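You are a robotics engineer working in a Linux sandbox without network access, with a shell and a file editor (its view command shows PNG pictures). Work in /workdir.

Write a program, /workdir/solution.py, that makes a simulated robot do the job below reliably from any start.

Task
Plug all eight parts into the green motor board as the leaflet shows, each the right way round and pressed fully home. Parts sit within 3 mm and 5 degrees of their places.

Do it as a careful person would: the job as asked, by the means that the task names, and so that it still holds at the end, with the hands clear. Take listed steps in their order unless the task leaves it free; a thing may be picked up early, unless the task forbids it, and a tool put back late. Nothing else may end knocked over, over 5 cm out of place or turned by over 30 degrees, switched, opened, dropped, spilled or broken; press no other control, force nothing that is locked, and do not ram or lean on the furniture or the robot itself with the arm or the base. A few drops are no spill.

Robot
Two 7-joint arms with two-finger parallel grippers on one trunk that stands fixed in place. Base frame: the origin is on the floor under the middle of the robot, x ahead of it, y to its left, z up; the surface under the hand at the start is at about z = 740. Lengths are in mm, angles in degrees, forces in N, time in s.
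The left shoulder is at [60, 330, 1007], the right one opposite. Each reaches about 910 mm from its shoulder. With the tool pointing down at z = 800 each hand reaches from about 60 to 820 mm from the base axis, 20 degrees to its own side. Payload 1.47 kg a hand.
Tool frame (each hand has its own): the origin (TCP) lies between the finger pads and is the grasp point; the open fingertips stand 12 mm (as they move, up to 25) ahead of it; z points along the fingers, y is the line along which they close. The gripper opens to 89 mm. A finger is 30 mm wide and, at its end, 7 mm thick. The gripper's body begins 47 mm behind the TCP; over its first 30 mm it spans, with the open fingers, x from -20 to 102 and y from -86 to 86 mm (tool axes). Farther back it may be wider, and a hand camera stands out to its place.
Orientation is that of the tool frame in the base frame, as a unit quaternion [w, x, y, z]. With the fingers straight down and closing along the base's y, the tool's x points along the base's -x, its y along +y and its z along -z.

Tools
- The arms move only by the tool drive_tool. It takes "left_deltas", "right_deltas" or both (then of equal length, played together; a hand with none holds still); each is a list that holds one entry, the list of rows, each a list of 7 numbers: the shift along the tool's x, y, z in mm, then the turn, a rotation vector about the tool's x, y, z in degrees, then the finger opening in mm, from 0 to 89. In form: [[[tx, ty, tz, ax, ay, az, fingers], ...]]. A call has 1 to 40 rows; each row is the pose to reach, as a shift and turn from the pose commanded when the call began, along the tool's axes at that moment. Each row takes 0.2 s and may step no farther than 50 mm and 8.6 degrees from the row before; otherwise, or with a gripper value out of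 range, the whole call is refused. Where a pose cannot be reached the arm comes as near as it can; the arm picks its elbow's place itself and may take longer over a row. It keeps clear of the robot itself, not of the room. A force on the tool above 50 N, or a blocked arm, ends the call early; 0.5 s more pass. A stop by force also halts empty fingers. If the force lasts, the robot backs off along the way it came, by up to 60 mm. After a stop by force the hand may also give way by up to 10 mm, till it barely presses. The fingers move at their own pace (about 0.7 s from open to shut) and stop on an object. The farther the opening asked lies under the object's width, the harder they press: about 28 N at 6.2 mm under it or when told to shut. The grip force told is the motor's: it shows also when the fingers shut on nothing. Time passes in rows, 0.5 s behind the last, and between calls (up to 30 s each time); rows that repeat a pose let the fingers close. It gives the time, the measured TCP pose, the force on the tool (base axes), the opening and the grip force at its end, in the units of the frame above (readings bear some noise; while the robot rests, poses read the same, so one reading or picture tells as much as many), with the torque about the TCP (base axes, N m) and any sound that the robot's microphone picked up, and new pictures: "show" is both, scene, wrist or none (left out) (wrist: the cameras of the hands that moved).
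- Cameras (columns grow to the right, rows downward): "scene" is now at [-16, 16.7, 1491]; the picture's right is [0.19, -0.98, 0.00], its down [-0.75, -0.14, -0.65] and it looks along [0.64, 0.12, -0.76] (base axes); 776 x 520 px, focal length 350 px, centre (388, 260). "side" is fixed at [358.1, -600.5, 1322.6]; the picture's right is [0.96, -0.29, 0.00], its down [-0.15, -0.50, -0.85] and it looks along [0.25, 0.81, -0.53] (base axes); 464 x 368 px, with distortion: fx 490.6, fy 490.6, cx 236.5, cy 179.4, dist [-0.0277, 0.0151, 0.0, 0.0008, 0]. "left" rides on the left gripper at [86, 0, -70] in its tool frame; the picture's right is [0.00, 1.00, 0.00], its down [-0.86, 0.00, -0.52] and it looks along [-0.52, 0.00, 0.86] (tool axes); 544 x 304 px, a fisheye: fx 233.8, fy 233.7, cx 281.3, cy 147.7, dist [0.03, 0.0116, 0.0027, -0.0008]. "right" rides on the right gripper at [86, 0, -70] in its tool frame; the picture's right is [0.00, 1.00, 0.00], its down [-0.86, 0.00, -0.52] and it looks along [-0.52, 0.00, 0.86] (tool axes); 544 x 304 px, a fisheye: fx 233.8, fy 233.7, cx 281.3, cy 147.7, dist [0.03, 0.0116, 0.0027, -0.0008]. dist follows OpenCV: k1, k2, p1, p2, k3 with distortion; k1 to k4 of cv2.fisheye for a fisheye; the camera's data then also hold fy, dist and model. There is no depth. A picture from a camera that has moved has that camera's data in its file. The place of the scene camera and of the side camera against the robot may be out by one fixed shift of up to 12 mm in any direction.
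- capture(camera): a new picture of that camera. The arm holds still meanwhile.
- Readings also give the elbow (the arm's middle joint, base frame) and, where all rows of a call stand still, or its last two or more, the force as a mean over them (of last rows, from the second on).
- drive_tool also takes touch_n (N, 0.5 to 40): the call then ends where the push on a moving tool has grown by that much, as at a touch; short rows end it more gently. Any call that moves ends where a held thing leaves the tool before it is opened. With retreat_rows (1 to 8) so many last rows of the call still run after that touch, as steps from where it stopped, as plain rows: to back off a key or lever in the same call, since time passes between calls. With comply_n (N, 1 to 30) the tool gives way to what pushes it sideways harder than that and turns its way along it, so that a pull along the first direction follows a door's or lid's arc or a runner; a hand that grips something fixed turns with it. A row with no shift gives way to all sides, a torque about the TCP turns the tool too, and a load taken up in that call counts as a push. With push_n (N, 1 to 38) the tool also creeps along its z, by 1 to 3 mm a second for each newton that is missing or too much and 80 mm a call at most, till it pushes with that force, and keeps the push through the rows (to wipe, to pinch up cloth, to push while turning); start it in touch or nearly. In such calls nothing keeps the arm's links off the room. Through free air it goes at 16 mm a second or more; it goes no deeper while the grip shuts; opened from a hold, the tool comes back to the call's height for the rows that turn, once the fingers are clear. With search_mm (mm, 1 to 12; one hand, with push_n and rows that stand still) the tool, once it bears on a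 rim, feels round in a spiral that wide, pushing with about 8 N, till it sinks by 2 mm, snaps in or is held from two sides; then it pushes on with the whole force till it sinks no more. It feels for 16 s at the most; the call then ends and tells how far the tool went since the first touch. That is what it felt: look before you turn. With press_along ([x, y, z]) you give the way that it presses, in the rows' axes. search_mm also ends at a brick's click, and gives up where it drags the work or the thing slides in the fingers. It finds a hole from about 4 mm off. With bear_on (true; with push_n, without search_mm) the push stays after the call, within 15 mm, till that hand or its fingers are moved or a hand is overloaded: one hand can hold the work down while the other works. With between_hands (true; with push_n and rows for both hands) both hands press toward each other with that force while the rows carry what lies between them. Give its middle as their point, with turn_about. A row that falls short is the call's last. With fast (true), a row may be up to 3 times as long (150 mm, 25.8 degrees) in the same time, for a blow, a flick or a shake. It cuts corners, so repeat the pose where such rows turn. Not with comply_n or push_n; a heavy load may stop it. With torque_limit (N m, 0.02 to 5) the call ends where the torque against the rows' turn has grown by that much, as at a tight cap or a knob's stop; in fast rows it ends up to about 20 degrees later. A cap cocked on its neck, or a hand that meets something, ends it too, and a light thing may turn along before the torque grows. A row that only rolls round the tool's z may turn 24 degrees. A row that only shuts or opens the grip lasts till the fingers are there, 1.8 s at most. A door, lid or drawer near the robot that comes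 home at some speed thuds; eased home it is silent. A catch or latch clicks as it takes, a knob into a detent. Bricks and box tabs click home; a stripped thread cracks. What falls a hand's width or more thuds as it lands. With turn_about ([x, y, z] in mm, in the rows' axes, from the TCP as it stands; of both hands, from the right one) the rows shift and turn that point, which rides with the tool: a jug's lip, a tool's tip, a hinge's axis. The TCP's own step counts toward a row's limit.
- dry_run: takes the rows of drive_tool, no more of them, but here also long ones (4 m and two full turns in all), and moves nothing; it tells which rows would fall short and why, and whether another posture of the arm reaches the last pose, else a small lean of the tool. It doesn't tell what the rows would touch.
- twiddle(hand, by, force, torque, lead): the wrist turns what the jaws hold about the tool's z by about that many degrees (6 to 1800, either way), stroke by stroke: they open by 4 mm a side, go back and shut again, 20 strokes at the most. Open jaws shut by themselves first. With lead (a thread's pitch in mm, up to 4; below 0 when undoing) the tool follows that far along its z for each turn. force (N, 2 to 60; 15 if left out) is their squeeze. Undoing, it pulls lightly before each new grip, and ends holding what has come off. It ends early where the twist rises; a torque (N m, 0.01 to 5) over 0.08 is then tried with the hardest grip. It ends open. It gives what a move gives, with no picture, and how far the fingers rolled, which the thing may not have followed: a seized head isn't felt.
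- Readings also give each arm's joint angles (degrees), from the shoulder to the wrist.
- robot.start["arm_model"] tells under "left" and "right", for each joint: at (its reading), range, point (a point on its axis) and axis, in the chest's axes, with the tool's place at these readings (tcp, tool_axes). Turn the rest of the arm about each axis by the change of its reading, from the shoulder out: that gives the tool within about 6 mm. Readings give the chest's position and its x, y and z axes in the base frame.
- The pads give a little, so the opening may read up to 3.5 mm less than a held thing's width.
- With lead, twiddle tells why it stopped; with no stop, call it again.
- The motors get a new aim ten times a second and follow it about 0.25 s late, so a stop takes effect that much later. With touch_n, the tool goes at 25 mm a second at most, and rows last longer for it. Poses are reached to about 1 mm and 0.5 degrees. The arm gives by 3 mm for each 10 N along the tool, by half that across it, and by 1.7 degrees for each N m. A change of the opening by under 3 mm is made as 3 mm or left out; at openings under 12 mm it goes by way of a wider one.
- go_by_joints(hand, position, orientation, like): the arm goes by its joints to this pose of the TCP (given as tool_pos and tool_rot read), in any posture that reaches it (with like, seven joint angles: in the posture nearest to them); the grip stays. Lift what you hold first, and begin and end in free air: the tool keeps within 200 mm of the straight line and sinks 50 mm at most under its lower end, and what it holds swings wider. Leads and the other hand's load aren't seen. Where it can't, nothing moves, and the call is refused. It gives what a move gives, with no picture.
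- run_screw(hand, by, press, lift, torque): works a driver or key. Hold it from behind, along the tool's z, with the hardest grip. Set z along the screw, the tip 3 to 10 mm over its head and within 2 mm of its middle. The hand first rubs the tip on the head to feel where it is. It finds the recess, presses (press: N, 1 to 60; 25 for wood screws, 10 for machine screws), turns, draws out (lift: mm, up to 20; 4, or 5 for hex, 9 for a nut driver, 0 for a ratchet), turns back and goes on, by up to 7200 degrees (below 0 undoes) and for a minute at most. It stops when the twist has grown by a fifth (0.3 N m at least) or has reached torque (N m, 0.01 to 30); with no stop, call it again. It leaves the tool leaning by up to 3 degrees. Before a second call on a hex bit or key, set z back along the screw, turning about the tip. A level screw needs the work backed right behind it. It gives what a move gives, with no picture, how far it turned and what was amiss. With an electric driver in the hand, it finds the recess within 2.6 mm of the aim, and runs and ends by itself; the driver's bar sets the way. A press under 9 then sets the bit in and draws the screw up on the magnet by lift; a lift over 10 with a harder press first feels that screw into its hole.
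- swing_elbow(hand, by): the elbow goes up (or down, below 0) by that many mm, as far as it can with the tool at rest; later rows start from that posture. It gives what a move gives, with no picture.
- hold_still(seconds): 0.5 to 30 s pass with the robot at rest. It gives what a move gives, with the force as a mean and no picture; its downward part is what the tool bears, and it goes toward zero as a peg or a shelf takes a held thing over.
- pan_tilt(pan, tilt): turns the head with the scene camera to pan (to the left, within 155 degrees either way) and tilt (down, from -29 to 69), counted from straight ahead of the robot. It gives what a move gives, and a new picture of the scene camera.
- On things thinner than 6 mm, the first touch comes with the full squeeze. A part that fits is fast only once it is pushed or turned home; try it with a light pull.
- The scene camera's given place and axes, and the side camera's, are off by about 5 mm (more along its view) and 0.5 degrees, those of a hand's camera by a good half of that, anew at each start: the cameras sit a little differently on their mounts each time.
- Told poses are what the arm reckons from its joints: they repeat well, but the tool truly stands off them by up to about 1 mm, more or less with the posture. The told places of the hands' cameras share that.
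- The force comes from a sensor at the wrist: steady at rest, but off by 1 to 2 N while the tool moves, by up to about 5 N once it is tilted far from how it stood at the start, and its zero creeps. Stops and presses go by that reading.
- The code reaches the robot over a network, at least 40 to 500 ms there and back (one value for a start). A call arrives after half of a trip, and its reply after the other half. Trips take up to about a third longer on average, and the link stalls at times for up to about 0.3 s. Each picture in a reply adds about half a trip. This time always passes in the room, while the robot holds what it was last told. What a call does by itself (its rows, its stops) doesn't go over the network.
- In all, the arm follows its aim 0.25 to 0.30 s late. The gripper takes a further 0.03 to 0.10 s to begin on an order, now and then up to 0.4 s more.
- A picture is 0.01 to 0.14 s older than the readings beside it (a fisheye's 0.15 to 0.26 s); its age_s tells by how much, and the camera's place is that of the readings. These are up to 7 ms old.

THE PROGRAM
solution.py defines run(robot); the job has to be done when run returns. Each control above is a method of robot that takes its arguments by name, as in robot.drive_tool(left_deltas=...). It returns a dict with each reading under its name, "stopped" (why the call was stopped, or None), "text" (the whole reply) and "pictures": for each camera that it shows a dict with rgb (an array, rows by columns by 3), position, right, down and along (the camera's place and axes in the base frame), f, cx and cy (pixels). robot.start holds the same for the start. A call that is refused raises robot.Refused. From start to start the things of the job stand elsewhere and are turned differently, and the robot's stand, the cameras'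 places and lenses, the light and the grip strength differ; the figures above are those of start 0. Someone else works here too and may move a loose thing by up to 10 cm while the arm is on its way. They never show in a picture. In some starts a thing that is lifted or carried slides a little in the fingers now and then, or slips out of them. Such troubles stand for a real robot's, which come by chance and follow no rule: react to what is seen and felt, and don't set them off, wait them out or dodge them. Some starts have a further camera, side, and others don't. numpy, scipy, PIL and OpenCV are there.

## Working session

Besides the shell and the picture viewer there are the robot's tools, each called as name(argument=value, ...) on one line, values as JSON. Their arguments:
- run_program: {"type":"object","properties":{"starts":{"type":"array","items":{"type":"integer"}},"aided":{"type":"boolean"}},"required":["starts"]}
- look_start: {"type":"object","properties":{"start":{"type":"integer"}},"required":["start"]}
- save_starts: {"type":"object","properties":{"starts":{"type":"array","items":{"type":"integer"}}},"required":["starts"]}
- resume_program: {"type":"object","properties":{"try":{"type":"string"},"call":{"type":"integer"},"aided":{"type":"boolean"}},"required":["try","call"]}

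Start 0 reads:
clock: 0.0
left_tool_pos: [370.6, 126.6, 1075.9]
left_tool_rot: [0.0, 0.0, 1.0, 0.0]
left_wrist_force: [0.0, 0.1, 0.1]
left_moment: [-0.01, 0.0, 0.01]
left_gripper_width: 88.7
left_grasp_force: 0.1
left_joint angles: [61.0, -22.9, -22.3, 119.7, -8.6, 81.7, -138.5]
left_elbow: [43.9, 399.9, 1296.0]
right_tool_pos: [416.1, -202.3, 1027.1]
right_tool_rot: [0.0, -0.001, 1.0, 0.0]
right_wrist_force: [0.1, 0.0, 0.0]
right_moment: [0.0, 0.02, 0.0]
right_gripper_width: 88.7
right_grasp_force: 0.1
right_joint angles: [79.8, -32.1, -48.2, 125.4, -23.9, 78.4, -138.6]
right_elbow: [75.9, -461.0, 1273.9]
chest position: [0.1, -0.0, 1007.0]
chest axes: [[1.0, 0.0004, 0.0], [-0.0004, 1.0, 0.0], [0.0, 0.0, 1.0]]
head pan, tilt: [11.0, 49.5]
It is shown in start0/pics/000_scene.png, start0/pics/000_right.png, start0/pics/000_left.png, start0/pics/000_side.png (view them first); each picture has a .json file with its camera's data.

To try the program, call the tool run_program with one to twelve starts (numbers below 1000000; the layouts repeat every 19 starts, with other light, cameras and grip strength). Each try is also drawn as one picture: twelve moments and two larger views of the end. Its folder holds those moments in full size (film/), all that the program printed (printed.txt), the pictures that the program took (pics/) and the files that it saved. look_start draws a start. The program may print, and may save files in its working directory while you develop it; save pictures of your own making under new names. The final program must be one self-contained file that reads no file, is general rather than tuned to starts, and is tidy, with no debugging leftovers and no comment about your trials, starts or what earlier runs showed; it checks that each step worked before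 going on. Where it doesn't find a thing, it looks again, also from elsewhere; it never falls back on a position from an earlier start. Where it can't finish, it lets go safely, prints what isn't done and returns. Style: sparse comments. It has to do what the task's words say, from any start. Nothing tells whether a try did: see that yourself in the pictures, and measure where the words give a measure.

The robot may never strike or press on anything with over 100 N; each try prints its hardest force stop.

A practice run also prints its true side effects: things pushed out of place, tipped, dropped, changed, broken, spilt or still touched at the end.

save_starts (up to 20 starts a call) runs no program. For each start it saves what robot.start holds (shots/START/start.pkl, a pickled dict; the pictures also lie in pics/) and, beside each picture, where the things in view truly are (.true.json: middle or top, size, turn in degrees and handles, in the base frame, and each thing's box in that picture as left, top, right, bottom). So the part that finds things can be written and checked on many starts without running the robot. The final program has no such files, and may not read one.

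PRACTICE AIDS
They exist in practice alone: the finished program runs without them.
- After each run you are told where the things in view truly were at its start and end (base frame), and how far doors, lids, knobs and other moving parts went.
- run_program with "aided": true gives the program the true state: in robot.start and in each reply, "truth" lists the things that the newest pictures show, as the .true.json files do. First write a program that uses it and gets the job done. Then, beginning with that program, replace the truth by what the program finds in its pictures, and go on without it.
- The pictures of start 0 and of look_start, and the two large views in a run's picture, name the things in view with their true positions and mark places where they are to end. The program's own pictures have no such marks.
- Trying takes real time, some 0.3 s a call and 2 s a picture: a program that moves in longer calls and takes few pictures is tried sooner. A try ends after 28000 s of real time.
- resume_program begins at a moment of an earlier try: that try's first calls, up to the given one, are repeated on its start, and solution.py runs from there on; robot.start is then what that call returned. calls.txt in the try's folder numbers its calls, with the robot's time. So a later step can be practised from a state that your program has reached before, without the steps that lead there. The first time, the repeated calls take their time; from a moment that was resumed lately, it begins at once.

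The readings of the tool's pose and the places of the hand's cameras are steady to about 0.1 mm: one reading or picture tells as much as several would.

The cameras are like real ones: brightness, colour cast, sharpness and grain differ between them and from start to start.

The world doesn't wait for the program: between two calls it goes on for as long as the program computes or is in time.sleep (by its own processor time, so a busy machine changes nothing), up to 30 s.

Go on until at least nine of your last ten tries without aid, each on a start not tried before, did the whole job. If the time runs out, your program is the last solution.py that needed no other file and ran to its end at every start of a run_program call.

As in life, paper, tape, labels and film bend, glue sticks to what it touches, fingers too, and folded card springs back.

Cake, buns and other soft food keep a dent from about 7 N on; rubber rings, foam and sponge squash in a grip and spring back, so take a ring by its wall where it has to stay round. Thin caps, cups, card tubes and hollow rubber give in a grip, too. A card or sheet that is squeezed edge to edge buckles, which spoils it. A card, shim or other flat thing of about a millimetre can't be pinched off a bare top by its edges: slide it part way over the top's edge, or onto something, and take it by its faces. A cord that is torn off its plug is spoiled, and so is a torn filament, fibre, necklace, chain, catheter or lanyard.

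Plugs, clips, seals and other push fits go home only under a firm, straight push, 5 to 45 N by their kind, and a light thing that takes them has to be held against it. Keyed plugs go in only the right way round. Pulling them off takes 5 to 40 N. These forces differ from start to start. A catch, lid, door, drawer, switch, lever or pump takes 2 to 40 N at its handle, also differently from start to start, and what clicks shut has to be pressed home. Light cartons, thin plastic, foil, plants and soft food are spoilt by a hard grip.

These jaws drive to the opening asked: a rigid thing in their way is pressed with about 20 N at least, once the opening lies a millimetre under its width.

```bash
cd /workdir; ls -laR . | head -50; for f in start0/pics/*.json; do echo $f; cat $f; echo; done; nproc; free -g; python3 -c "import cv2, numpy, scipy; print(cv2.__version__, numpy.__version__, scipy.__version__)"; pip list 2>/dev/null
```

```text
.:
total 16
drwxr-xr-x  4 agent agent 4096 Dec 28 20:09 .
drwxr-xr-x 22 root  root  4096 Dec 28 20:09 ..
drwxr-xr-x  2 agent agent 4096 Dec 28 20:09 pics
drwxr-xr-x  3 agent agent 4096 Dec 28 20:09 start0

./pics:
total 8
drwxr-xr-x 2 agent agent 4096 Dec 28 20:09 .
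drwxr-xr-x 4 agent agent 4096 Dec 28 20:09 ..

./start0:
total 12
drwxr-xr-x 3 agent agent 4096 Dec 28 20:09 .
drwxr-xr-x 4 agent agent 4096 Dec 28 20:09 ..
drwxr-xr-x 2 agent agent 4096 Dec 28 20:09 pics

./start0/pics:
total 1236
drwxr-xr-x 2 agent agent   4096 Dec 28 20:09 .
drwxr-xr-x 3 agent agent   4096 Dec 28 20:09 ..
-rw-r--r-- 1 agent agent    267 Jan  1  1970 000_left.json
-rw-r--r-- 1 agent agent 190764 Jan  1  1970 000_left.png
-rw-r--r-- 1 agent agent    269 Jan  1  1970 000_right.json
-rw-r--r-- 1 agent agent 243612 Jan  1  1970 000_right.png
-rw-r--r-- 1 agent agent    190 Jan  1  1970 000_scene.json
-rw-r--r-- 1 agent agent 529116 Jan  1  1970 000_scene.png
-rw-r--r-- 1 agent agent    271 Jan  1  1970 000_side.json
-rw-r--r-- 1 agent agent 269514 Jan  1  1970 000_side.png
start0/pics/000_left.json
{"position": [284.8, 126.9, 1145.2], "right": [-0.0011, 1.0, -0.0017], "down": [0.8561, 0.0018, 0.517], "along": [0.517, -0.0008, -0.8561], "f": 233.8, "cx": 281.3, "cy": 147.7, "fy": 233.7, "dist": [0.03, 0.0116, 0.0027, -0.0008], "model": "fisheye", "age_s": 0.188}
start0/pics/000_right.json
{"position": [329.2, -202.2, 1097.4], "right": [-0.0019, 1.0, -0.0019], "down": [0.8564, 0.0025, 0.5162], "along": [0.5162, -0.0007, -0.8564], "f": 233.8, "cx": 281.3, "cy": 147.7, "fy": 233.7, "dist": [0.03, 0.0116, 0.0027, -0.0008], "model": "fisheye", "age_s": 0.22}
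start0/pics/000_scene.json
{"position": [-16.0, 16.7, 1491.0], "right": [0.1906, -0.9817, 0.0], "down": [-0.746, -0.1449, -0.65], "along": [0.6381, 0.1239, -0.76], "f": 350.3, "cx": 388.0, "cy": 260.0, "age_s": 0.105}
start0/pics/000_side.json
{"position": [358.1, -600.5, 1322.6], "right": [0.9569, -0.2906, 0.0], "down": [-0.1529, -0.5036, -0.8503], "along": [0.2471, 0.8136, -0.5263], "f": 490.6, "cx": 236.5, "cy": 179.4, "fy": 490.6, "dist": [-0.0277, 0.0151, 0.0, 0.0008, 0], "model": "radial", "age_s": 0.11}
2
               total        used        free      shared  buff/cache   available
Mem:               3           0           3           0           0           3
Swap:              0           0           0
4.12.0 2.3.5 1.16.1
```

View /workdir/start0/pics/000_scene.png

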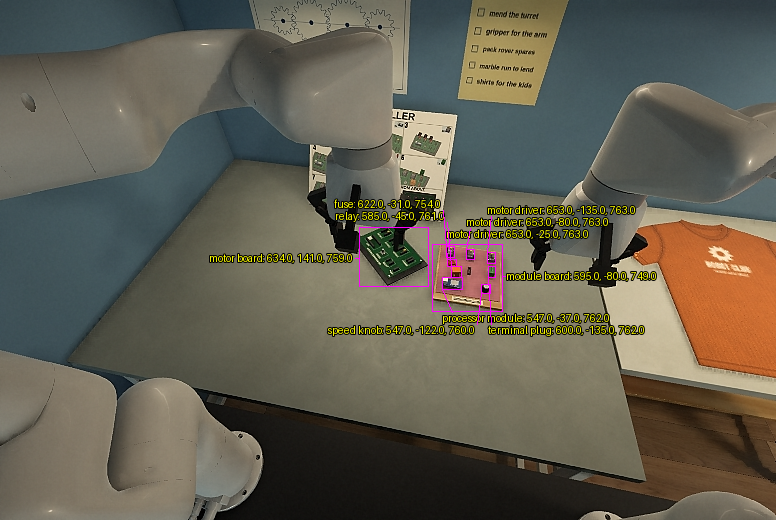

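View /workdir/start0/pics/000_right.png

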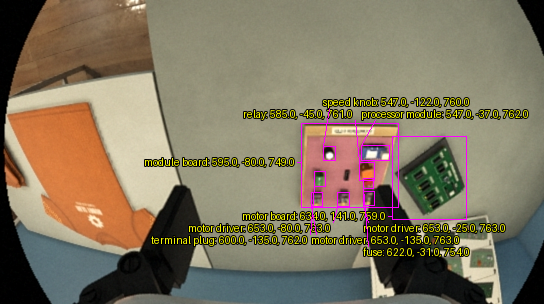

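View /workdir/start0/pics/000_left.png

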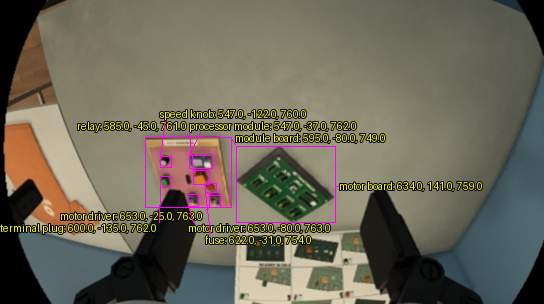

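View /workdir/start0/pics/000_side.png

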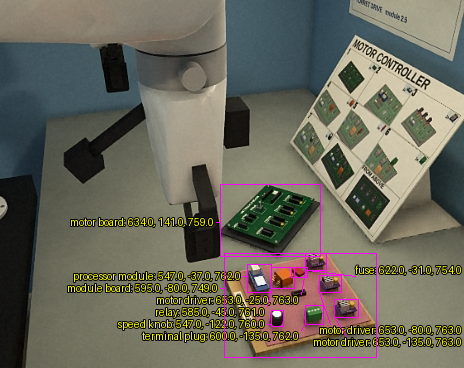

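save_starts(starts=[0,1,2,3,4,5,6,7,8,9,10,11,12,13,14,15,16,17,18])

```text
shots/0: start.pkl, pics/000_scene.true.json, pics/000_right.true.json, pics/000_left.true.json, pics/000_side.true.json
shots/1: start.pkl, pics/000_scene.true.json, pics/000_right.true.json, pics/000_left.true.json, pics/000_side.true.json
shots/2: start.pkl, pics/000_scene.true.json, pics/000_right.true.json, pics/000_left.true.json, pics/000_side.true.json
shots/3: start.pkl, pics/000_scene.true.json, pics/000_right.true.json, pics/000_left.true.json, pics/000_side.true.json
shots/4: start.pkl, pics/000_scene.true.json, pics/000_right.true.json, pics/000_left.true.json, pics/000_side.true.json
shots/5: start.pkl, pics/000_scene.true.json, pics/000_right.true.json, pics/000_left.true.json, pics/000_side.true.json
shots/6: start.pkl, pics/000_scene.true.json, pics/000_right.true.json, pics/000_left.true.json, pics/000_side.true.json
shots/7: start.pkl, pics/000_scene.true.json, pics/000_right.true.json, pics/000_left.true.json, pics/000_side.true.json
shots/8: start.pkl, pics/000_scene.true.json, pics/000_right.true.json, pics/000_left.true.json, pics/000_side.true.json
shots/9: start.pkl, pics/000_scene.true.json, pics/000_right.true.json, pics/000_left.true.json, pics/000_side.true.json
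shots/10: start.pkl, pics/000_scene.true.json, pics/000_right.true.json, pics/000_left.true.json, pics/000_side.true.json
shots/11: start.pkl, pics/000_scene.true.json, pics/000_right.true.json, pics/000_left.true.json, pics/000_side.true.json
shots/12: start.pkl, pics/000_scene.true.json, pics/000_right.true.json, pics/000_left.true.json, pics/000_side.true.json
shots/13: start.pkl, pics/000_scene.true.json, pics/000_right.true.json, pics/000_left.true.json, pics/000_side.true.json
shots/14: start.pkl, pics/000_scene.true.json, pics/000_right.true.json, pics/000_left.true.json, pics/000_side.true.json
shots/15: start.pkl, pics/000_scene.true.json, pics/000_right.true.json, pics/000_left.true.json, pics/000_side.true.json
shots/16: start.pkl, pics/000_scene.true.json, pics/000_right.true.json, pics/000_left.true.json, pics/000_side.true.json
shots/17: start.pkl, pics/000_scene.true.json, pics/000_right.true.json, pics/000_left.true.json, pics/000_side.true.json
shots/18: start.pkl, pics/000_scene.true.json, pics/000_right.true.json, pics/000_left.true.json, pics/000_side.true.json
```

```bash
cd /workdir; ls shots/0 shots/0/pics; cat shots/0/pics/000_scene.true.json; python3 -c "
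import pickle
d=pickle.load(open('shots/0/start.pkl','rb'))
for k,v in d.items():
    if k=='pictures':
        for c,p in v.items():
            print(c,{a:(b.shape if a=='rgb' else b) for a,b in p.items()})
    else: print(k,repr(v))
"
```

```text
shots/0:
pics
start.pkl

shots/0/pics:
000_left.json
000_left.png
000_left.true.json
000_right.json
000_right.png
000_right.true.json
000_scene.json
000_scene.png
000_scene.true.json
000_side.json
000_side.png
000_side.true.json
{"time_s": 0.0, "things": [{"name": "motor board", "centre": [634.0, 141.0, 759.0], "size": [190.0, 130.0, 37.0], "yaw": -137.0, "tilt": 0, "foot_top_z": [740.0, 777.0], "box": [359, 227, 428, 286]}, {"name": "processor module", "centre": [547.0, -37.0, 762.0], "size": [49.0, 24.0, 21.0], "yaw": -90.0, "tilt": 0, "foot_top_z": [752.0, 773.0], "box": [442, 277, 462, 289]}, {"name": "motor driver", "centre": [653.0, -25.0, 763.0], "size": [20.0, 30.0, 23.0], "yaw": -90.0, "tilt": 0, "foot_top_z": [752.0, 775.0], "box": [446, 246, 454, 257]}, {"name": "motor driver", "centre": [653.0, -80.0, 763.0], "size": [20.0, 30.0, 23.0], "yaw": -90.0, "tilt": 0, "foot_top_z": [752.0, 775.0], "box": [466, 249, 474, 259]}, {"name": "motor driver", "centre": [653.0, -135.0, 763.0], "size": [20.0, 30.0, 23.0], "yaw": -90.0, "tilt": 0, "foot_top_z": [752.0, 775.0], "box": [487, 252, 495, 263]}, {"name": "relay", "centre": [585.0, -45.0, 761.0], "size": [22.0, 18.0, 30.0], "yaw": 102.0, "tilt": 90, "foot_top_z": [752.0, 770.0], "box": [451, 266, 461, 277]}, {"name": "fuse", "centre": [622.0, -31.0, 754.0], "size": [6.0, 19.0, 20.0], "yaw": 21.0, "tilt": 86, "foot_top_z": [751.0, 758.0], "box": [447, 259, 456, 266]}, {"name": "terminal plug", "centre": [600.0, -135.0, 762.0], "size": [15.0, 22.0, 21.0], "yaw": -90.0, "tilt":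 0, "foot_top_z": [752.0, 773.0], "box": [488, 266, 495, 277]}, {"name": "speed knob", "centre": [547.0, -122.0, 760.0], "size": [18.0, 18.0, 17.0], "yaw": -90.0, "tilt": 0, "foot_top_z": [752.0, 769.0], "box": [481, 284, 490, 293]}, {"name": "module board", "centre": [595.0, -80.0, 749.0], "size": [170.0, 190.0, 18.0], "yaw": -90.0, "tilt": 0, "foot_top_z": [740.0, 758.0], "box": [432, 244, 502, 311]}]}stopped None
text 'clock: 0.0\nleft_tool_pos: [370.6, 126.6, 1075.9]\nleft_tool_rot: [0.0, 0.0, 1.0, 0.0]\nleft_wrist_force: [0.0, 0.1, 0.1]\nleft_moment: [-0.01, 0.0, 0.01]\nleft_gripper_width: 88.7\nleft_grasp_force: 0.1\nleft_joint angles: [61.0, -22.9, -22.3, 119.7, -8.6, 81.7, -138.5]\nleft_elbow: [43.9, 399.9, 1296.0]\nright_tool_pos: [416.1, -202.3, 1027.1]\nright_tool_rot: [0.0, -0.001, 1.0, 0.0]\nright_wrist_force: [0.1, 0.0, 0.0]\nright_moment: [0.0, 0.02, 0.0]\nright_gripper_width: 88.7\nright_grasp_force: 0.1\nright_joint angles: [79.8, -32.1, -48.2, 125.4, -23.9, 78.4, -138.6]\nright_elbow: [75.9, -461.0, 1273.9]\nchest position: [0.1, -0.0, 1007.0]\nchest axes: [[1.0, 0.0004, 0.0], [-0.0004, 1.0, 0.0], [0.0, 0.0, 1.0]]\nhead pan, tilt: [11.0, 49.5]'
clock 0.0
left_tool_pos [370.6, 126.6, 1075.9]
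left_tool_rot [0.0, 0.0, 1.0, 0.0]
left_wrist_force [0.0, 0.1, 0.1]
left_moment [-0.01, 0.0, 0.01]
left_gripper_width 88.7
left_grasp_force 0.1
left_joint angles [61.0, -22.9, -22.3, 119.7, -8.6, 81.7, -138.5]
left_elbow [43.9, 399.9, 1296.0]
right_tool_pos [416.1, -202.3, 1027.1]
right_tool_rot [0.0, -0.001, 1.0, 0.0]
right_wrist_force [0.1, 0.0, 0.0]
right_moment [0.0, 0.02, 0.0]
right_gripper_width 88.7
right_grasp_force 0.1
right_joint angles [79.8, -32.1, -48.2, 125.4, -23.9, 78.4, -138.6]
right_elbow [75.9, -461.0, 1273.9]
chest position [0.1, -0.0, 1007.0]
chest axes [[1.0, 0.0004, 0.0], [-0.0004, 1.0, 0.0], [0.0, 0.0, 1.0]]
head pan, tilt [11.0, 49.5]
scene {'position': array([ -16. ,   16.7, 1491. ]), 'right': array([ 0.1906, -0.9817,  0.    ]), 'down': array([-0.746 , -0.1449, -0.65  ]), 'along': array([ 0.6381,  0.1239, -0.76  ]), 'f': 350.3, 'cx': 388.0, 'cy': 260.0, 'age_s': 0.105, 'rgb': (520, 776, 3)}
right {'position': array([ 329.2, -202.2, 1097.4]), 'right': array([-0.0019,  1.    , -0.0019]), 'down': array([0.8564, 0.0025, 0.5162]), 'along': array([ 5.162e-01, -7.000e-04, -8.564e-01]), 'f': 233.8, 'cx': 281.3, 'cy': 147.7, 'fy': 233.7, 'dist': array([ 0.03  ,  0.0116,  0.0027, -0.0008]), 'model': 'fisheye', 'age_s': 0.22, 'rgb': (304, 544, 3)}
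left {'position': array([ 284.8,  126.9, 1145.2]), 'right': array([-0.0011,  1.    , -0.0017]), 'down': array([0.8561, 0.0018, 0.517 ]), 'along': array([ 5.170e-01, -8.000e-04, -8.561e-01]), 'f': 233.8, 'cx': 281.3, 'cy': 147.7, 'fy': 233.7, 'dist': array([ 0.03  ,  0.0116,  0.0027, -0.0008]), 'model': 'fisheye', 'age_s': 0.188, 'rgb': (304, 544, 3)}
side {'position': array([ 358.1, -600.5, 1322.6]), 'right': array([ 0.9569, -0.2906,  0.    ]), 'down': array([-0.1529, -0.5036, -0.8503]), 'along': array([ 0.2471,  0.8136, -0.5263]), 'f': 490.6, 'cx': 236.5, 'cy': 179.4, 'fy': 490.6, 'dist': array([-0.0277,  0.0151,  0.    ,  0.0008,  0.    ]), 'model': 'radial', 'age_s': 0.11, 'rgb': (368, 464, 3)}
arm_model {'left': {'at': [61.0, -22.88, -22.32, 119.66, -8.58, 81.72, -138.48], 'range': [[-175.0, 175.0], [-116.0, 118.0], [-175.0, 175.0], [-3.0, 181.0], [-175.0, 175.0], [-95.0, 178.0], [-175.0, 175.0]], 'point': [[60.0, 330.0, 0.0], [60.0, 330.0, 0.0], [4.8, 429.6, 269.9], [43.9, 400.2, 288.8], [313.6, 176.9, 315.6], [313.6, 176.9, 315.6], [370.5, 126.5, 218.6]], 'axis': [[0.0, 0.0, -1.0], [0.8746, 0.4849, 0.0], [0.1885, -0.3401, -0.9213], [0.6394, 0.7545, -0.1477], [-0.741, 0.656, 0.1434], [0.6629, 0.7488, 0.0], [-0.0005, 0.0005, 1.0]], 'slides': [False, False, False, False, False, False, False], 'tcp': [370.6, 126.4, 68.8], 'tool_axes': [[-1.0, 0.0, -0.0005], [0.0, 1.0, -0.0005], [0.0005, -0.0005, -1.0]]}, 'right': {'at': [79.8, -32.09, -48.17, 125.39, -23.86, 78.39, -138.55], 'range': [[-175.0, 175.0], [-116.0, 118.0], [-175.0, 175.0], [-3.0, 181.0], [-175.0, 175.0], [-95.0, 178.0], [-175.0, 175.0]], 'point': [[60.0, -330.0, 0.0], [60.0, -330.0, 0.0], [32.4, -483.2, 248.2], [76.2, -460.9, 266.8], [359.0, -252.7, 267.1], [359.0, -252.7, 267.1], [415.9, -202.5, 170.1]], 'axis':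 [[0.0, 0.0, 1.0], [-0.9842, 0.177, 0.0], [-0.094, -0.5228, 0.8472], [-0.5447, 0.7394, 0.3958], [0.7338, 0.6487, -0.2019], [-0.6624, 0.7492, -0.0004], [-0.0002, -0.0008, -1.0]], 'slides': [False, False, False, False, False, False, False], 'tcp': [415.9, -202.6, 20.3], 'tool_axes': [[-1.0, -0.0006, 0.0002], [-0.0006, 1.0, -0.0008], [-0.0002, -0.0008, -1.0]]}}
```

```bash
cd /workdir; python3 -c "
import pickle,json,glob
for s in range(19):
    d=pickle.load(open(f'shots/{s}/start.pkl','rb'))
    print('---',s,d['left_tool_pos'],d['right_tool_pos'],d['head pan, tilt'],list(d['pictures'].keys()),d['chest position'], d['pictures']['scene']['position'])
    T={}
    for f in glob.glob(f'shots/{s}/pics/*.true.json'):
        for t in json.load(open(f))['things']:
            T[(t['name'],tuple(t['centre']))]=t
    for k,t in sorted(T.items()):
        print('   ',t['name'],t['centre'],t['size'],t['yaw'],t['tilt'],t['foot_top_z'], {a:b for a,b in t.items() if a not in ('name','centre','size','yaw','tilt','foot_top_z','box')} or '')
"
```

```text
--- 0 [370.6, 126.6, 1075.9] [416.1, -202.3, 1027.1] [11.0, 49.5] ['scene', 'right', 'left', 'side'] [0.1, -0.0, 1007.0] [ -16.    16.7 1491. ]
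    fuse [622.0, -31.0, 754.0] [6.0, 19.0, 20.0] 21.0 86 [751.0, 758.0] 
    module board [595.0, -80.0, 749.0] [170.0, 190.0, 18.0] -90.0 0 [740.0, 758.0] 
    motor board [634.0, 141.0, 759.0] [190.0, 130.0, 37.0] -137.0 0 [740.0, 777.0] 
    motor driver [653.0, -135.0, 763.0] [20.0, 30.0, 23.0] -90.0 0 [752.0, 775.0] 
    motor driver [653.0, -80.0, 763.0] [20.0, 30.0, 23.0] -90.0 0 [752.0, 775.0] 
    motor driver [653.0, -25.0, 763.0] [20.0, 30.0, 23.0] -90.0 0 [752.0, 775.0] 
    processor module [547.0, -37.0, 762.0] [49.0, 24.0, 21.0] -90.0 0 [752.0, 773.0] 
    relay [585.0, -45.0, 761.0] [22.0, 18.0, 30.0] 102.0 90 [752.0, 770.0] 
    speed knob [547.0, -122.0, 760.0] [18.0, 18.0, 17.0] -90.0 0 [752.0, 769.0] 
    terminal plug [600.0, -135.0, 762.0] [15.0, 22.0, 21.0] -90.0 0 [752.0, 773.0] 
--- 1 [406.7, 221.1, 1031.7] [417.8, -199.2, 1036.4] [4.7, 50.7] ['scene', 'right', 'left', 'side'] [0.1, 0.1, 1007.0] [ -16.1    7.1 1489.1]
    fuse [600.0, -80.0, 762.0] [6.0, 19.0, 20.0] -90.0 0 [752.0, 772.0] 
    module board [595.0, -80.0, 749.0] [170.0, 190.0, 18.0] -90.0 0 [740.0, 758.0] 
    motor board [593.0, 179.0, 759.0] [190.0, 130.0, 37.0] 94.0 0 [740.0, 777.0] 
    motor driver [653.0, -135.0, 763.0] [20.0, 30.0, 23.0] -90.0 0 [752.0, 775.0] 
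    motor driver [653.0, -80.0, 763.0] [20.0, 30.0, 23.0] -90.0 0 [752.0, 775.0] 
    motor driver [653.0, -25.0, 763.0] [20.0, 30.0, 23.0] -90.0 0 [752.0, 775.0] 
    processor module [553.0, -66.0, 762.0] [49.0, 24.0, 21.0] 171.0 0 [752.0, 773.0] 
    relay [600.0, -25.0, 767.0] [22.0, 18.0, 30.0] -90.0 0 [752.0, 782.0] 
    speed knob [547.0, -122.0, 760.0] [18.0, 18.0, 17.0] -90.0 0 [752.0, 769.0] 
    terminal plug [578.0, -109.0, 759.0] [15.0, 22.0, 21.0] -11.0 90 [752.0, 767.0] 
--- 2 [398.9, 234.2, 1083.6] [372.1, -119.9, 1081.3] [15.8, 51.0] ['scene', 'right', 'left', 'side'] [0.1, 0.0, 1007.1] [ -19.3   23.3 1488.7]
    fuse [586.0, -51.0, 754.0] [6.0, 19.0, 20.0] -91.0 86 [751.0, 758.0] 
    module board [595.0, -28.0, 749.0] [170.0, 190.0, 18.0] -93.0 0 [740.0, 758.0] 
    motor board [587.0, 228.0, 759.0] [190.0, 130.0, 37.0] -132.0 0 [740.0, 777.0] 
    motor driver [639.0, -44.0, 763.0] [20.0, 30.0, 23.0] -7.0 0 [752.0, 775.0] 
    motor driver [650.0, -85.0, 763.0] [20.0, 30.0, 23.0] -93.0 0 [752.0, 775.0] 
    motor driver [656.0, 24.0, 763.0] [20.0, 30.0, 23.0] -93.0 0 [752.0, 775.0] 
    processor module [549.0, 17.0, 762.0] [49.0, 24.0, 21.0] -93.0 0 [752.0, 773.0] 
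    relay [603.0, 27.0, 767.0] [22.0, 18.0, 30.0] -93.0 0 [752.0, 782.0] 
    speed knob [545.0, -67.0, 760.0] [18.0, 18.0, 17.0] -93.0 0 [752.0, 769.0] 
    terminal plug [597.0, -83.0, 762.0] [15.0, 22.0, 21.0] -93.0 0 [752.0, 773.0] 
--- 3 [429.3, 172.8, 1038.4] [437.5, -150.6, 1042.9] [2.2, 40.9] ['scene', 'right', 'left', 'side'] [-0.1, 0.0, 1007.1] [  -5.9    3.7 1504.8]
    fuse [650.0, -80.0, 762.0] [6.0, 19.0, 20.0] -90.0 0 [752.0, 772.0] 
    module board [645.0, -80.0, 749.0] [170.0, 190.0, 18.0] -90.0 0 [740.0, 758.0] 
    motor board [637.0, 213.0, 759.0] [190.0, 130.0, 37.0] -36.0 0 [740.0, 777.0] 
    motor driver [703.0, -135.0, 763.0] [20.0, 30.0, 23.0] -90.0 0 [752.0, 775.0] 
    motor driver [703.0, -80.0, 763.0] [20.0, 30.0, 23.0] -90.0 0 [752.0, 775.0] 
    motor driver [703.0, -25.0, 763.0] [20.0, 30.0, 23.0] -90.0 0 [752.0, 775.0] 
    processor module [597.0, -37.0, 762.0] [49.0, 24.0, 21.0] -90.0 0 [752.0, 773.0] 
    relay [650.0, -25.0, 767.0] [22.0, 18.0, 30.0] -90.0 0 [752.0, 782.0] 
    speed knob [597.0, -122.0, 760.0] [18.0, 18.0, 17.0] -90.0 0 [752.0, 769.0] 
    terminal plug [650.0, -135.0, 762.0] [15.0, 22.0, 21.0] -90.0 0 [752.0, 773.0] 
--- 4 [448.4, 114.3, 1022.4] [412.4, -209.8, 1048.7] [-4.1, 50.4] ['scene', 'right', 'left', 'side'] [0.1, 0.0, 1006.9] [ -15.7   -6.2 1489.6]
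    fuse [621.0, -136.0, 754.0] [6.0, 19.0, 20.0] -93.0 86 [751.0, 758.0] 
    module board [595.0, -130.0, 749.0] [170.0, 190.0, 18.0] -90.0 0 [740.0, 758.0] 
    motor board [635.0, 103.0, 759.0] [190.0, 130.0, 37.0] -131.0 0 [740.0, 777.0] 
    motor driver [639.0, -189.0, 763.0] [20.0, 30.0, 23.0] 167.0 0 [752.0, 775.0] 
    motor driver [643.0, -73.0, 763.0] [20.0, 30.0, 23.0] -177.0 0 [752.0, 775.0] 
    motor driver [653.0, -130.0, 763.0] [20.0, 30.0, 23.0] -90.0 0 [752.0, 775.0] 
    processor module [547.0, -87.0, 762.0] [49.0, 24.0, 21.0] -90.0 0 [752.0, 773.0] 
    relay [600.0, -75.0, 767.0] [22.0, 18.0, 30.0] -90.0 0 [752.0, 782.0] 
    speed knob [547.0, -172.0, 760.0] [18.0, 18.0, 17.0] -90.0 0 [752.0, 769.0] 
    terminal plug [600.0, -185.0, 762.0] [15.0, 22.0, 21.0] -90.0 0 [752.0, 773.0] 
--- 5 [447.6, 117.7, 1031.3] [541.4, -315.2, 1014.3] [7.0, 48.6] ['scene', 'right', 'left', 'side'] [0.2, 0.0, 1007.0] [ -14.    10.7 1492.5]
    fuse [632.0, -150.0, 754.0] [6.0, 19.0, 20.0] -119.0 86 [751.0, 758.0] 
    module board [645.0, -130.0, 749.0] [170.0, 190.0, 18.0] -90.0 0 [740.0, 758.0] 
    motor board [677.0, 104.0, 759.0] [190.0, 130.0, 37.0] -145.0 0 [740.0, 777.0] 
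    motor driver [703.0, -185.0, 763.0] [20.0, 30.0, 23.0] -90.0 0 [752.0, 775.0] 
    motor driver [703.0, -130.0, 763.0] [20.0, 30.0, 23.0] -90.0 0 [752.0, 775.0] 
    motor driver [703.0, -75.0, 763.0] [20.0, 30.0, 23.0] -90.0 0 [752.0, 775.0] 
    processor module [609.0, -78.0, 762.0] [49.0, 24.0, 21.0] -73.0 0 [752.0, 773.0] 
    relay [650.0, -75.0, 767.0] [22.0, 18.0, 30.0] -90.0 0 [752.0, 782.0] 
    speed knob [605.0, -182.0, 760.0] [18.0, 18.0, 17.0] 88.0 0 [752.0, 769.0] 
    terminal plug [650.0, -185.0, 762.0] [15.0, 22.0, 21.0] -90.0 0 [752.0, 773.0] 
--- 6 [402.4, 228.8, 1042.8] [438.3, -149.0, 994.9] [15.0, 50.5] ['scene', 'right', 'left', 'side'] [0.2, -0.0, 1007.0] [ -18.5   22.3 1489.5]
    fuse [569.0, 9.0, 754.0] [6.0, 19.0, 20.0] 3.0 86 [751.0, 758.0] 
    module board [585.0, -35.0, 749.0] [170.0, 190.0, 18.0] -87.0 0 [740.0, 758.0] 
    motor board [561.0, 269.0, 759.0] [190.0, 130.0, 37.0] 75.0 0 [740.0, 777.0] 
    motor driver [641.0, 23.0, 763.0] [20.0, 30.0, 23.0] -87.0 0 [752.0, 775.0] 
    motor driver [643.0, -32.0, 763.0] [20.0, 30.0, 23.0] -87.0 0 [752.0, 775.0] 
    motor driver [646.0, -87.0, 763.0] [20.0, 30.0, 23.0] -87.0 0 [752.0, 775.0] 
    processor module [535.0, 5.0, 762.0] [49.0, 24.0, 21.0] -87.0 0 [752.0, 773.0] 
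    relay [603.0, -33.0, 767.0] [22.0, 18.0, 30.0] -100.0 4 [752.0, 783.0] 
    speed knob [560.0, -61.0, 760.0] [18.0, 18.0, 17.0] -175.0 0 [752.0, 769.0] 
    terminal plug [593.0, -89.0, 762.0] [15.0, 22.0, 21.0] -87.0 0 [752.0, 773.0] 
--- 7 [456.6, 299.5, 1042.5] [458.8, -60.1, 1005.6] [18.8, 50.7] ['scene', 'right', 'left', 'side'] [-0.0, -0.0, 1007.1] [ -20.4   27.8 1489.2]
    fuse [638.0, 39.0, 754.0] [6.0, 19.0, 20.0] -92.0 86 [751.0, 758.0] 
    module board [595.0, 20.0, 749.0] [170.0, 190.0, 18.0] -90.0 0 [740.0, 758.0] 
    motor board [537.0, 288.0, 759.0] [190.0, 130.0, 37.0] -141.0 0 [740.0, 777.0] 
    motor driver [653.0, -35.0, 763.0] [20.0, 30.0, 23.0] -90.0 0 [752.0, 775.0] 
    motor driver [653.0, 20.0, 763.0] [20.0, 30.0, 23.0] -90.0 0 [752.0, 775.0] 
    motor driver [653.0, 75.0, 763.0] [20.0, 30.0, 23.0] -90.0 0 [752.0, 775.0] 
    processor module [547.0, 63.0, 762.0] [49.0, 24.0, 21.0] -90.0 0 [752.0, 773.0] 
    relay [601.0, 63.0, 761.0] [22.0, 18.0, 30.0] -134.0 90 [752.0, 770.0] 
    speed knob [555.0, -38.0, 760.0] [18.0, 18.0, 17.0] 51.0 0 [752.0, 769.0] 
    terminal plug [600.0, -35.0, 762.0] [15.0, 22.0, 21.0] -90.0 0 [752.0, 773.0] 
--- 8 [419.4, 196.3, 1030.4] [428.1, -176.4, 1027.6] [11.7, 49.4] ['scene', 'right', 'left', 'side'] [0.1, -0.1, 1006.8] [ -16.1   17.7 1491.1]
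    fuse [600.0, -30.0, 762.0] [6.0, 19.0, 20.0] -90.0 0 [752.0, 772.0] 
    module board [595.0, -30.0, 749.0] [170.0, 190.0, 18.0] -90.0 0 [740.0, 758.0] 
    motor board [598.0, 236.0, 759.0] [190.0, 130.0, 37.0] -33.0 0 [740.0, 777.0] 
    motor driver [653.0, -85.0, 763.0] [20.0, 30.0, 23.0] -90.0 0 [752.0, 775.0] 
    motor driver [653.0, -30.0, 763.0] [20.0, 30.0, 23.0] -90.0 0 [752.0, 775.0] 
    motor driver [653.0, 25.0, 763.0] [20.0, 30.0, 23.0] -90.0 0 [752.0, 775.0] 
    processor module [547.0, 13.0, 762.0] [49.0, 24.0, 21.0] -90.0 0 [752.0, 773.0] 
    relay [600.0, 25.0, 767.0] [22.0, 18.0, 30.0] -90.0 0 [752.0, 782.0] 
    speed knob [551.0, -54.0, 760.0] [18.0, 18.0, 17.0] -175.0 0 [752.0, 769.0] 
    terminal plug [601.0, -63.0, 759.0] [15.0, 22.0, 21.0] -61.0 90 [752.0, 767.0] 
--- 9 [417.4, 200.3, 1080.0] [573.3, -286.1, 1011.7] [7.9, 52.7] ['scene', 'right', 'left', 'side'] [-0.1, -0.0, 1006.9] [ -18.9   11.5 1486.3]
    fuse [600.0, -80.0, 762.0] [6.0, 19.0, 20.0] -90.0 0 [752.0, 772.0] 
    module board [595.0, -80.0, 749.0] [170.0, 190.0, 18.0] -90.0 0 [740.0, 758.0] 
    motor board [536.0, 130.0, 759.0] [190.0, 130.0, 37.0] 22.0 0 [740.0, 777.0] 
    motor driver [552.0, -88.0, 763.0] [20.0, 30.0, 23.0] -86.0 0 [752.0, 775.0] 
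    motor driver [653.0, -80.0, 763.0] [20.0, 30.0, 23.0] -90.0 0 [752.0, 775.0] 
    motor driver [653.0, -25.0, 763.0] [20.0, 30.0, 23.0] -90.0 0 [752.0, 775.0] 
    processor module [547.0, -37.0, 762.0] [49.0, 24.0, 21.0] -90.0 0 [752.0, 773.0] 
    relay [600.0, -25.0, 767.0] [22.0, 18.0, 30.0] -90.0 0 [752.0, 782.0] 
    speed knob [547.0, -122.0, 760.0] [18.0, 18.0, 17.0] -90.0 0 [752.0, 769.0] 
    terminal plug [600.0, -135.0, 762.0] [15.0, 22.0, 21.0] -90.0 0 [752.0, 773.0] 
--- 10 [421.1, 191.8, 1078.3] [426.5, -179.3, 1047.4] [3.9, 47.3] ['scene', 'right', 'left', 'side'] [-0.1, 0.0, 1007.1] [ -12.2    6.1 1494.4]
    fuse [718.0, -49.0, 754.0] [6.0, 19.0, 20.0] -68.0 86 [751.0, 758.0] 
    module board [695.0, -30.0, 749.0] [170.0, 190.0, 18.0] -90.0 0 [740.0, 758.0] 
    motor board [722.0, 234.0, 759.0] [190.0, 130.0, 37.0] 15.0 0 [740.0, 777.0] 
    motor driver [645.0, -80.0, 763.0] [20.0, 30.0, 23.0] -63.0 0 [752.0, 775.0] 
    motor driver [753.0, -85.0, 763.0] [20.0, 30.0, 23.0] -90.0 0 [752.0, 775.0] 
    motor driver [753.0, -30.0, 763.0] [20.0, 30.0, 23.0] -90.0 0 [752.0, 775.0] 
    processor module [647.0, 13.0, 762.0] [49.0, 24.0, 21.0] -90.0 0 [752.0, 773.0] 
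    relay [700.0, 25.0, 767.0] [22.0, 18.0, 30.0] -90.0 0 [752.0, 782.0] 
    speed knob [657.0, -35.0, 760.0] [18.0, 18.0, 17.0] 173.0 0 [752.0, 769.0] 
    terminal plug [700.0, -85.0, 762.0] [15.0, 22.0, 21.0] -90.0 0 [752.0, 773.0] 
--- 11 [375.7, 110.5, 1084.8] [451.4, -215.3, 991.4] [7.1, 47.9] ['scene', 'right', 'left', 'side'] [-0.1, 0.0, 1007.1] [ -13.4   11.1 1493.4]
    fuse [700.0, -130.0, 762.0] [6.0, 19.0, 20.0] -90.0 0 [752.0, 772.0] 
    module board [695.0, -130.0, 749.0] [170.0, 190.0, 18.0] -90.0 0 [740.0, 758.0] 
    motor board [654.0, 178.0, 759.0] [190.0, 130.0, 37.0] -114.0 0 [740.0, 777.0] 
    motor driver [753.0, -185.0, 763.0] [20.0, 30.0, 23.0] -90.0 0 [752.0, 775.0] 
    motor driver [753.0, -130.0, 763.0] [20.0, 30.0, 23.0] -90.0 0 [752.0, 775.0] 
    motor driver [753.0, -75.0, 763.0] [20.0, 30.0, 23.0] -90.0 0 [752.0, 775.0] 
    processor module [647.0, -87.0, 762.0] [49.0, 24.0, 21.0] -90.0 0 [752.0, 773.0] 
    relay [711.0, -84.0, 761.0] [22.0, 18.0, 30.0] 104.0 90 [752.0, 770.0] 
    speed knob [663.0, -136.0, 760.0] [18.0, 18.0, 17.0] 83.0 0 [752.0, 769.0] 
    terminal plug [700.0, -185.0, 762.0] [15.0, 22.0, 21.0] -90.0 0 [752.0, 773.0] 
--- 12 [441.4, 139.3, 1044.7] [369.7, -127.2, 1072.7] [-0.8, 51.1] ['scene', 'right', 'left', 'side'] [-0.1, -0.0, 1007.1] [-1.6300e+01 -1.2000e+00  1.4885e+03]
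    fuse [604.0, -108.0, 754.0] [6.0, 19.0, 20.0] -49.0 86 [751.0, 758.0] 
    module board [594.0, -82.0, 749.0] [170.0, 190.0, 18.0] -87.0 0 [740.0, 758.0] 
    motor board [636.0, 172.0, 759.0] [190.0, 130.0, 37.0] 100.0 0 [740.0, 777.0] 
    motor driver [650.0, -37.0, 763.0] [20.0, 30.0, 23.0] -176.0 0 [752.0, 775.0] 
    motor driver [652.0, -78.0, 763.0] [20.0, 30.0, 23.0] -87.0 0 [752.0, 775.0] 
    motor driver [655.0, -133.0, 763.0] [20.0, 30.0, 23.0] -87.0 0 [752.0, 775.0] 
    processor module [544.0, -42.0, 762.0] [49.0, 24.0, 21.0] -87.0 0 [752.0, 773.0] 
    relay [596.0, -26.0, 767.0] [22.0, 18.0, 30.0] -87.0 0 [752.0, 782.0] 
    speed knob [554.0, -111.0, 760.0] [18.0, 18.0, 17.0] 174.0 0 [752.0, 769.0] 
    terminal plug [602.0, -136.0, 762.0] [15.0, 22.0, 21.0] -87.0 0 [752.0, 773.0] 
--- 13 [589.3, 300.4, 999.0] [413.4, -208.1, 1062.7] [17.3, 49.0] ['scene', 'right', 'left', 'side'] [-0.1, 0.0, 1007.0] [ -17.9   26.2 1491.6]
    controller leaflet [874.0, 187.0, 873.0] [420.0, 193.0, 265.0] -86.0 0 [740.0, 1005.0] 
    fuse [567.0, -75.0, 754.0] [6.0, 19.0, 20.0] 19.0 86 [751.0, 758.0] 
    module board [590.0, -77.0, 749.0] [170.0, 190.0, 18.0] -95.0 0 [740.0, 758.0] 
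    motor board [603.0, 148.0, 759.0] [190.0, 130.0, 37.0] -19.0 0 [740.0, 777.0] 
    motor driver [643.0, -137.0, 763.0] [20.0, 30.0, 23.0] -95.0 0 [752.0, 775.0] 
    motor driver [648.0, -82.0, 763.0] [20.0, 30.0, 23.0] -95.0 0 [752.0, 775.0] 
    motor driver [653.0, -27.0, 763.0] [20.0, 30.0, 23.0] -95.0 0 [752.0, 775.0] 
    processor module [549.0, -25.0, 762.0] [49.0, 24.0, 21.0] 41.0 0 [752.0, 773.0] 
    relay [600.0, -23.0, 767.0] [22.0, 18.0, 30.0] -95.0 0 [752.0, 782.0] 
    speed knob [539.0, -115.0, 760.0] [18.0, 18.0, 17.0] -95.0 0 [752.0, 769.0] 
    terminal plug [590.0, -132.0, 762.0] [15.0, 22.0, 21.0] -95.0 0 [752.0, 773.0] 
--- 14 [454.3, 88.2, 994.8] [552.5, -359.6, 1000.0] [-1.0, 44.5] ['scene', 'right', 'left', 'side'] [0.1, -0.2, 1007.0] [  -9.2   -1.6 1498.9]
    controller leaflet [854.0, 55.0, 873.0] [420.0, 193.0, 265.0] -94.0 0 [740.0, 1005.0] 
    fuse [586.0, -166.0, 754.0] [6.0, 19.0, 20.0] 164.0 86 [751.0, 758.0] 
    module board [590.0, -185.0, 749.0] [170.0, 190.0, 18.0] -89.0 0 [740.0, 758.0] 
    motor board [613.0, 69.0, 759.0] [190.0, 130.0, 37.0] 115.0 0 [740.0, 777.0] 
    motor driver [647.0, -129.0, 763.0] [20.0, 30.0, 23.0] -89.0 0 [752.0, 775.0] 
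    motor driver [648.0, -239.0, 763.0] [20.0, 30.0, 23.0] -89.0 0 [752.0, 775.0] 
    motor driver [648.0, -184.0, 763.0] [20.0, 30.0, 23.0] -89.0 0 [752.0, 775.0] 
    processor module [541.0, -143.0, 762.0] [49.0, 24.0, 21.0] -89.0 0 [752.0, 773.0] 
    relay [594.0, -130.0, 767.0] [22.0, 18.0, 30.0] -89.0 0 [752.0, 782.0] 
    speed knob [542.0, -227.0, 760.0] [18.0, 18.0, 17.0] -89.0 0 [752.0, 769.0] 
    terminal plug [595.0, -240.0, 762.0] [15.0, 22.0, 21.0] -89.0 0 [752.0, 773.0] 
--- 15 [435.0, 157.1, 1059.3] [366.1, -138.9, 1081.3] [3.6, 52.0] ['scene', 'right', 'left', 'side'] [0.1, 0.0, 1007.0] [ -17.4    5.3 1487.3]
    fuse [593.0, -79.0, 762.0] [6.0, 19.0, 20.0] -87.0 0 [752.0, 772.0] 
    module board [588.0, -80.0, 749.0] [170.0, 190.0, 18.0] -87.0 0 [740.0, 758.0] 
    motor board [554.0, 210.0, 759.0] [190.0, 130.0, 37.0] 101.0 0 [740.0, 777.0] 
    motor driver [643.0, -22.0, 763.0] [20.0, 30.0, 23.0] -87.0 0 [752.0, 775.0] 
    motor driver [645.0, -77.0, 763.0] [20.0, 30.0, 23.0] -87.0 0 [752.0, 775.0] 
    motor driver [648.0, -132.0, 763.0] [20.0, 30.0, 23.0] -87.0 0 [752.0, 775.0] 
    processor module [537.0, -40.0, 762.0] [49.0, 24.0, 21.0] -87.0 0 [752.0, 773.0] 
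    relay [604.0, -20.0, 761.0] [22.0, 18.0, 30.0] 86.0 90 [752.0, 770.0] 
    speed knob [542.0, -124.0, 760.0] [18.0, 18.0, 17.0] -87.0 0 [752.0, 769.0] 
    terminal plug [572.0, -115.0, 759.0] [15.0, 22.0, 21.0] -173.0 90 [752.0, 767.0] 
--- 16 [409.0, 216.5, 1041.7] [432.8, -163.9, 1016.9] [8.6, 48.4] ['scene', 'right', 'left', 'side'] [0.1, -0.0, 1007.1] [ -14.2   13.3 1492.6]
    fuse [629.0, -82.0, 754.0] [6.0, 19.0, 20.0] 0.0 86 [751.0, 758.0] 
    module board [595.0, -80.0, 749.0] [170.0, 190.0, 18.0] -90.0 0 [740.0, 758.0] 
    motor board [634.0, 175.0, 759.0] [190.0, 130.0, 37.0] -26.0 0 [740.0, 777.0] 
    motor driver [653.0, -135.0, 763.0] [20.0, 30.0, 23.0] -90.0 0 [752.0, 775.0] 
    motor driver [653.0, -80.0, 763.0] [20.0, 30.0, 23.0] -90.0 0 [752.0, 775.0] 
    motor driver [653.0, -25.0, 763.0] [20.0, 30.0, 23.0] -90.0 0 [752.0, 775.0] 
    processor module [547.0, -37.0, 762.0] [49.0, 24.0, 21.0] -90.0 0 [752.0, 773.0] 
    relay [600.0, -25.0, 767.0] [22.0, 18.0, 30.0] -90.0 0 [752.0, 782.0] 
    speed knob [543.0, -94.0, 760.0] [18.0, 18.0, 17.0] -136.0 0 [752.0, 769.0] 
    terminal plug [584.0, -135.0, 759.0] [15.0, 22.0, 21.0] -11.0 90 [752.0, 767.0] 
--- 17 [419.6, 194.2, 1081.1] [423.4, -186.8, 1062.9] [7.0, 52.5] ['scene', 'right', 'left', 'side'] [0.1, -0.1, 1006.9] [ -18.5   10.2 1486.5]
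    fuse [600.0, -80.0, 762.0] [6.0, 19.0, 20.0] -90.0 0 [752.0, 772.0] 
    module board [595.0, -80.0, 749.0] [170.0, 190.0, 18.0] -90.0 0 [740.0, 758.0] 
    motor board [543.0, 213.0, 759.0] [190.0, 130.0, 37.0] -15.0 0 [740.0, 777.0] 
    motor driver [653.0, -135.0, 763.0] [20.0, 30.0, 23.0] -90.0 0 [752.0, 775.0] 
    motor driver [653.0, -80.0, 763.0] [20.0, 30.0, 23.0] -90.0 0 [752.0, 775.0] 
    motor driver [653.0, -25.0, 763.0] [20.0, 30.0, 23.0] -90.0 0 [752.0, 775.0] 
    processor module [547.0, -37.0, 762.0] [49.0, 24.0, 21.0] -90.0 0 [752.0, 773.0] 
    relay [600.0, -25.0, 767.0] [22.0, 18.0, 30.0] -90.0 0 [752.0, 782.0] 
    speed knob [542.0, -107.0, 760.0] [18.0, 18.0, 17.0] 17.0 0 [752.0, 769.0] 
    terminal plug [600.0, -135.0, 762.0] [15.0, 22.0, 21.0] -90.0 0 [752.0, 773.0] 
--- 18 [457.5, 226.3, 1076.1] [570.9, -299.8, 1007.4] [8.0, 35.4] ['scene', 'right', 'left', 'side'] [0.1, 0.0, 1007.1] [  -2.4   14.1 1514.3]
    fuse [699.0, -79.0, 762.0] [6.0, 19.0, 20.0] -94.0 0 [752.0, 772.0] 
    module board [694.0, -79.0, 749.0] [170.0, 190.0, 18.0] -94.0 0 [740.0, 758.0] 
    motor board [696.0, 196.0, 759.0] [190.0, 130.0, 37.0] -55.0 0 [740.0, 777.0] 
    motor driver [748.0, -138.0, 763.0] [20.0, 30.0, 23.0] -94.0 0 [752.0, 775.0] 
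    motor driver [752.0, -83.0, 763.0] [20.0, 30.0, 23.0] -94.0 0 [752.0, 775.0] 
    motor driver [756.0, -28.0, 763.0] [20.0, 30.0, 23.0] -94.0 0 [752.0, 775.0] 
    processor module [643.0, -63.0, 762.0] [49.0, 24.0, 21.0] 145.0 0 [752.0, 773.0] 
    relay [703.0, -24.0, 767.0] [22.0, 18.0, 30.0] -94.0 0 [752.0, 782.0] 
    speed knob [643.0, -117.0, 760.0] [18.0, 18.0, 17.0] -94.0 0 [752.0, 769.0] 
    terminal plug [695.0, -134.0, 762.0] [15.0, 22.0, 21.0] -94.0 0 [752.0, 773.0] 
```

```bash
cd /workdir; mkdir -p v; python3 -c "
import cv2,numpy as np
for k,rng in enumerate([range(0,6),range(6,12),range(12,18)]):
    ims=[cv2.imread(f'shots/{s}/pics/000_scene.png') for s in rng]
    cv2.imwrite(f'v/sc{k}.png',np.vstack([np.hstack(ims[i:i+2]) for i in (0,2,4)]))
"
```

```text
(no output)
```

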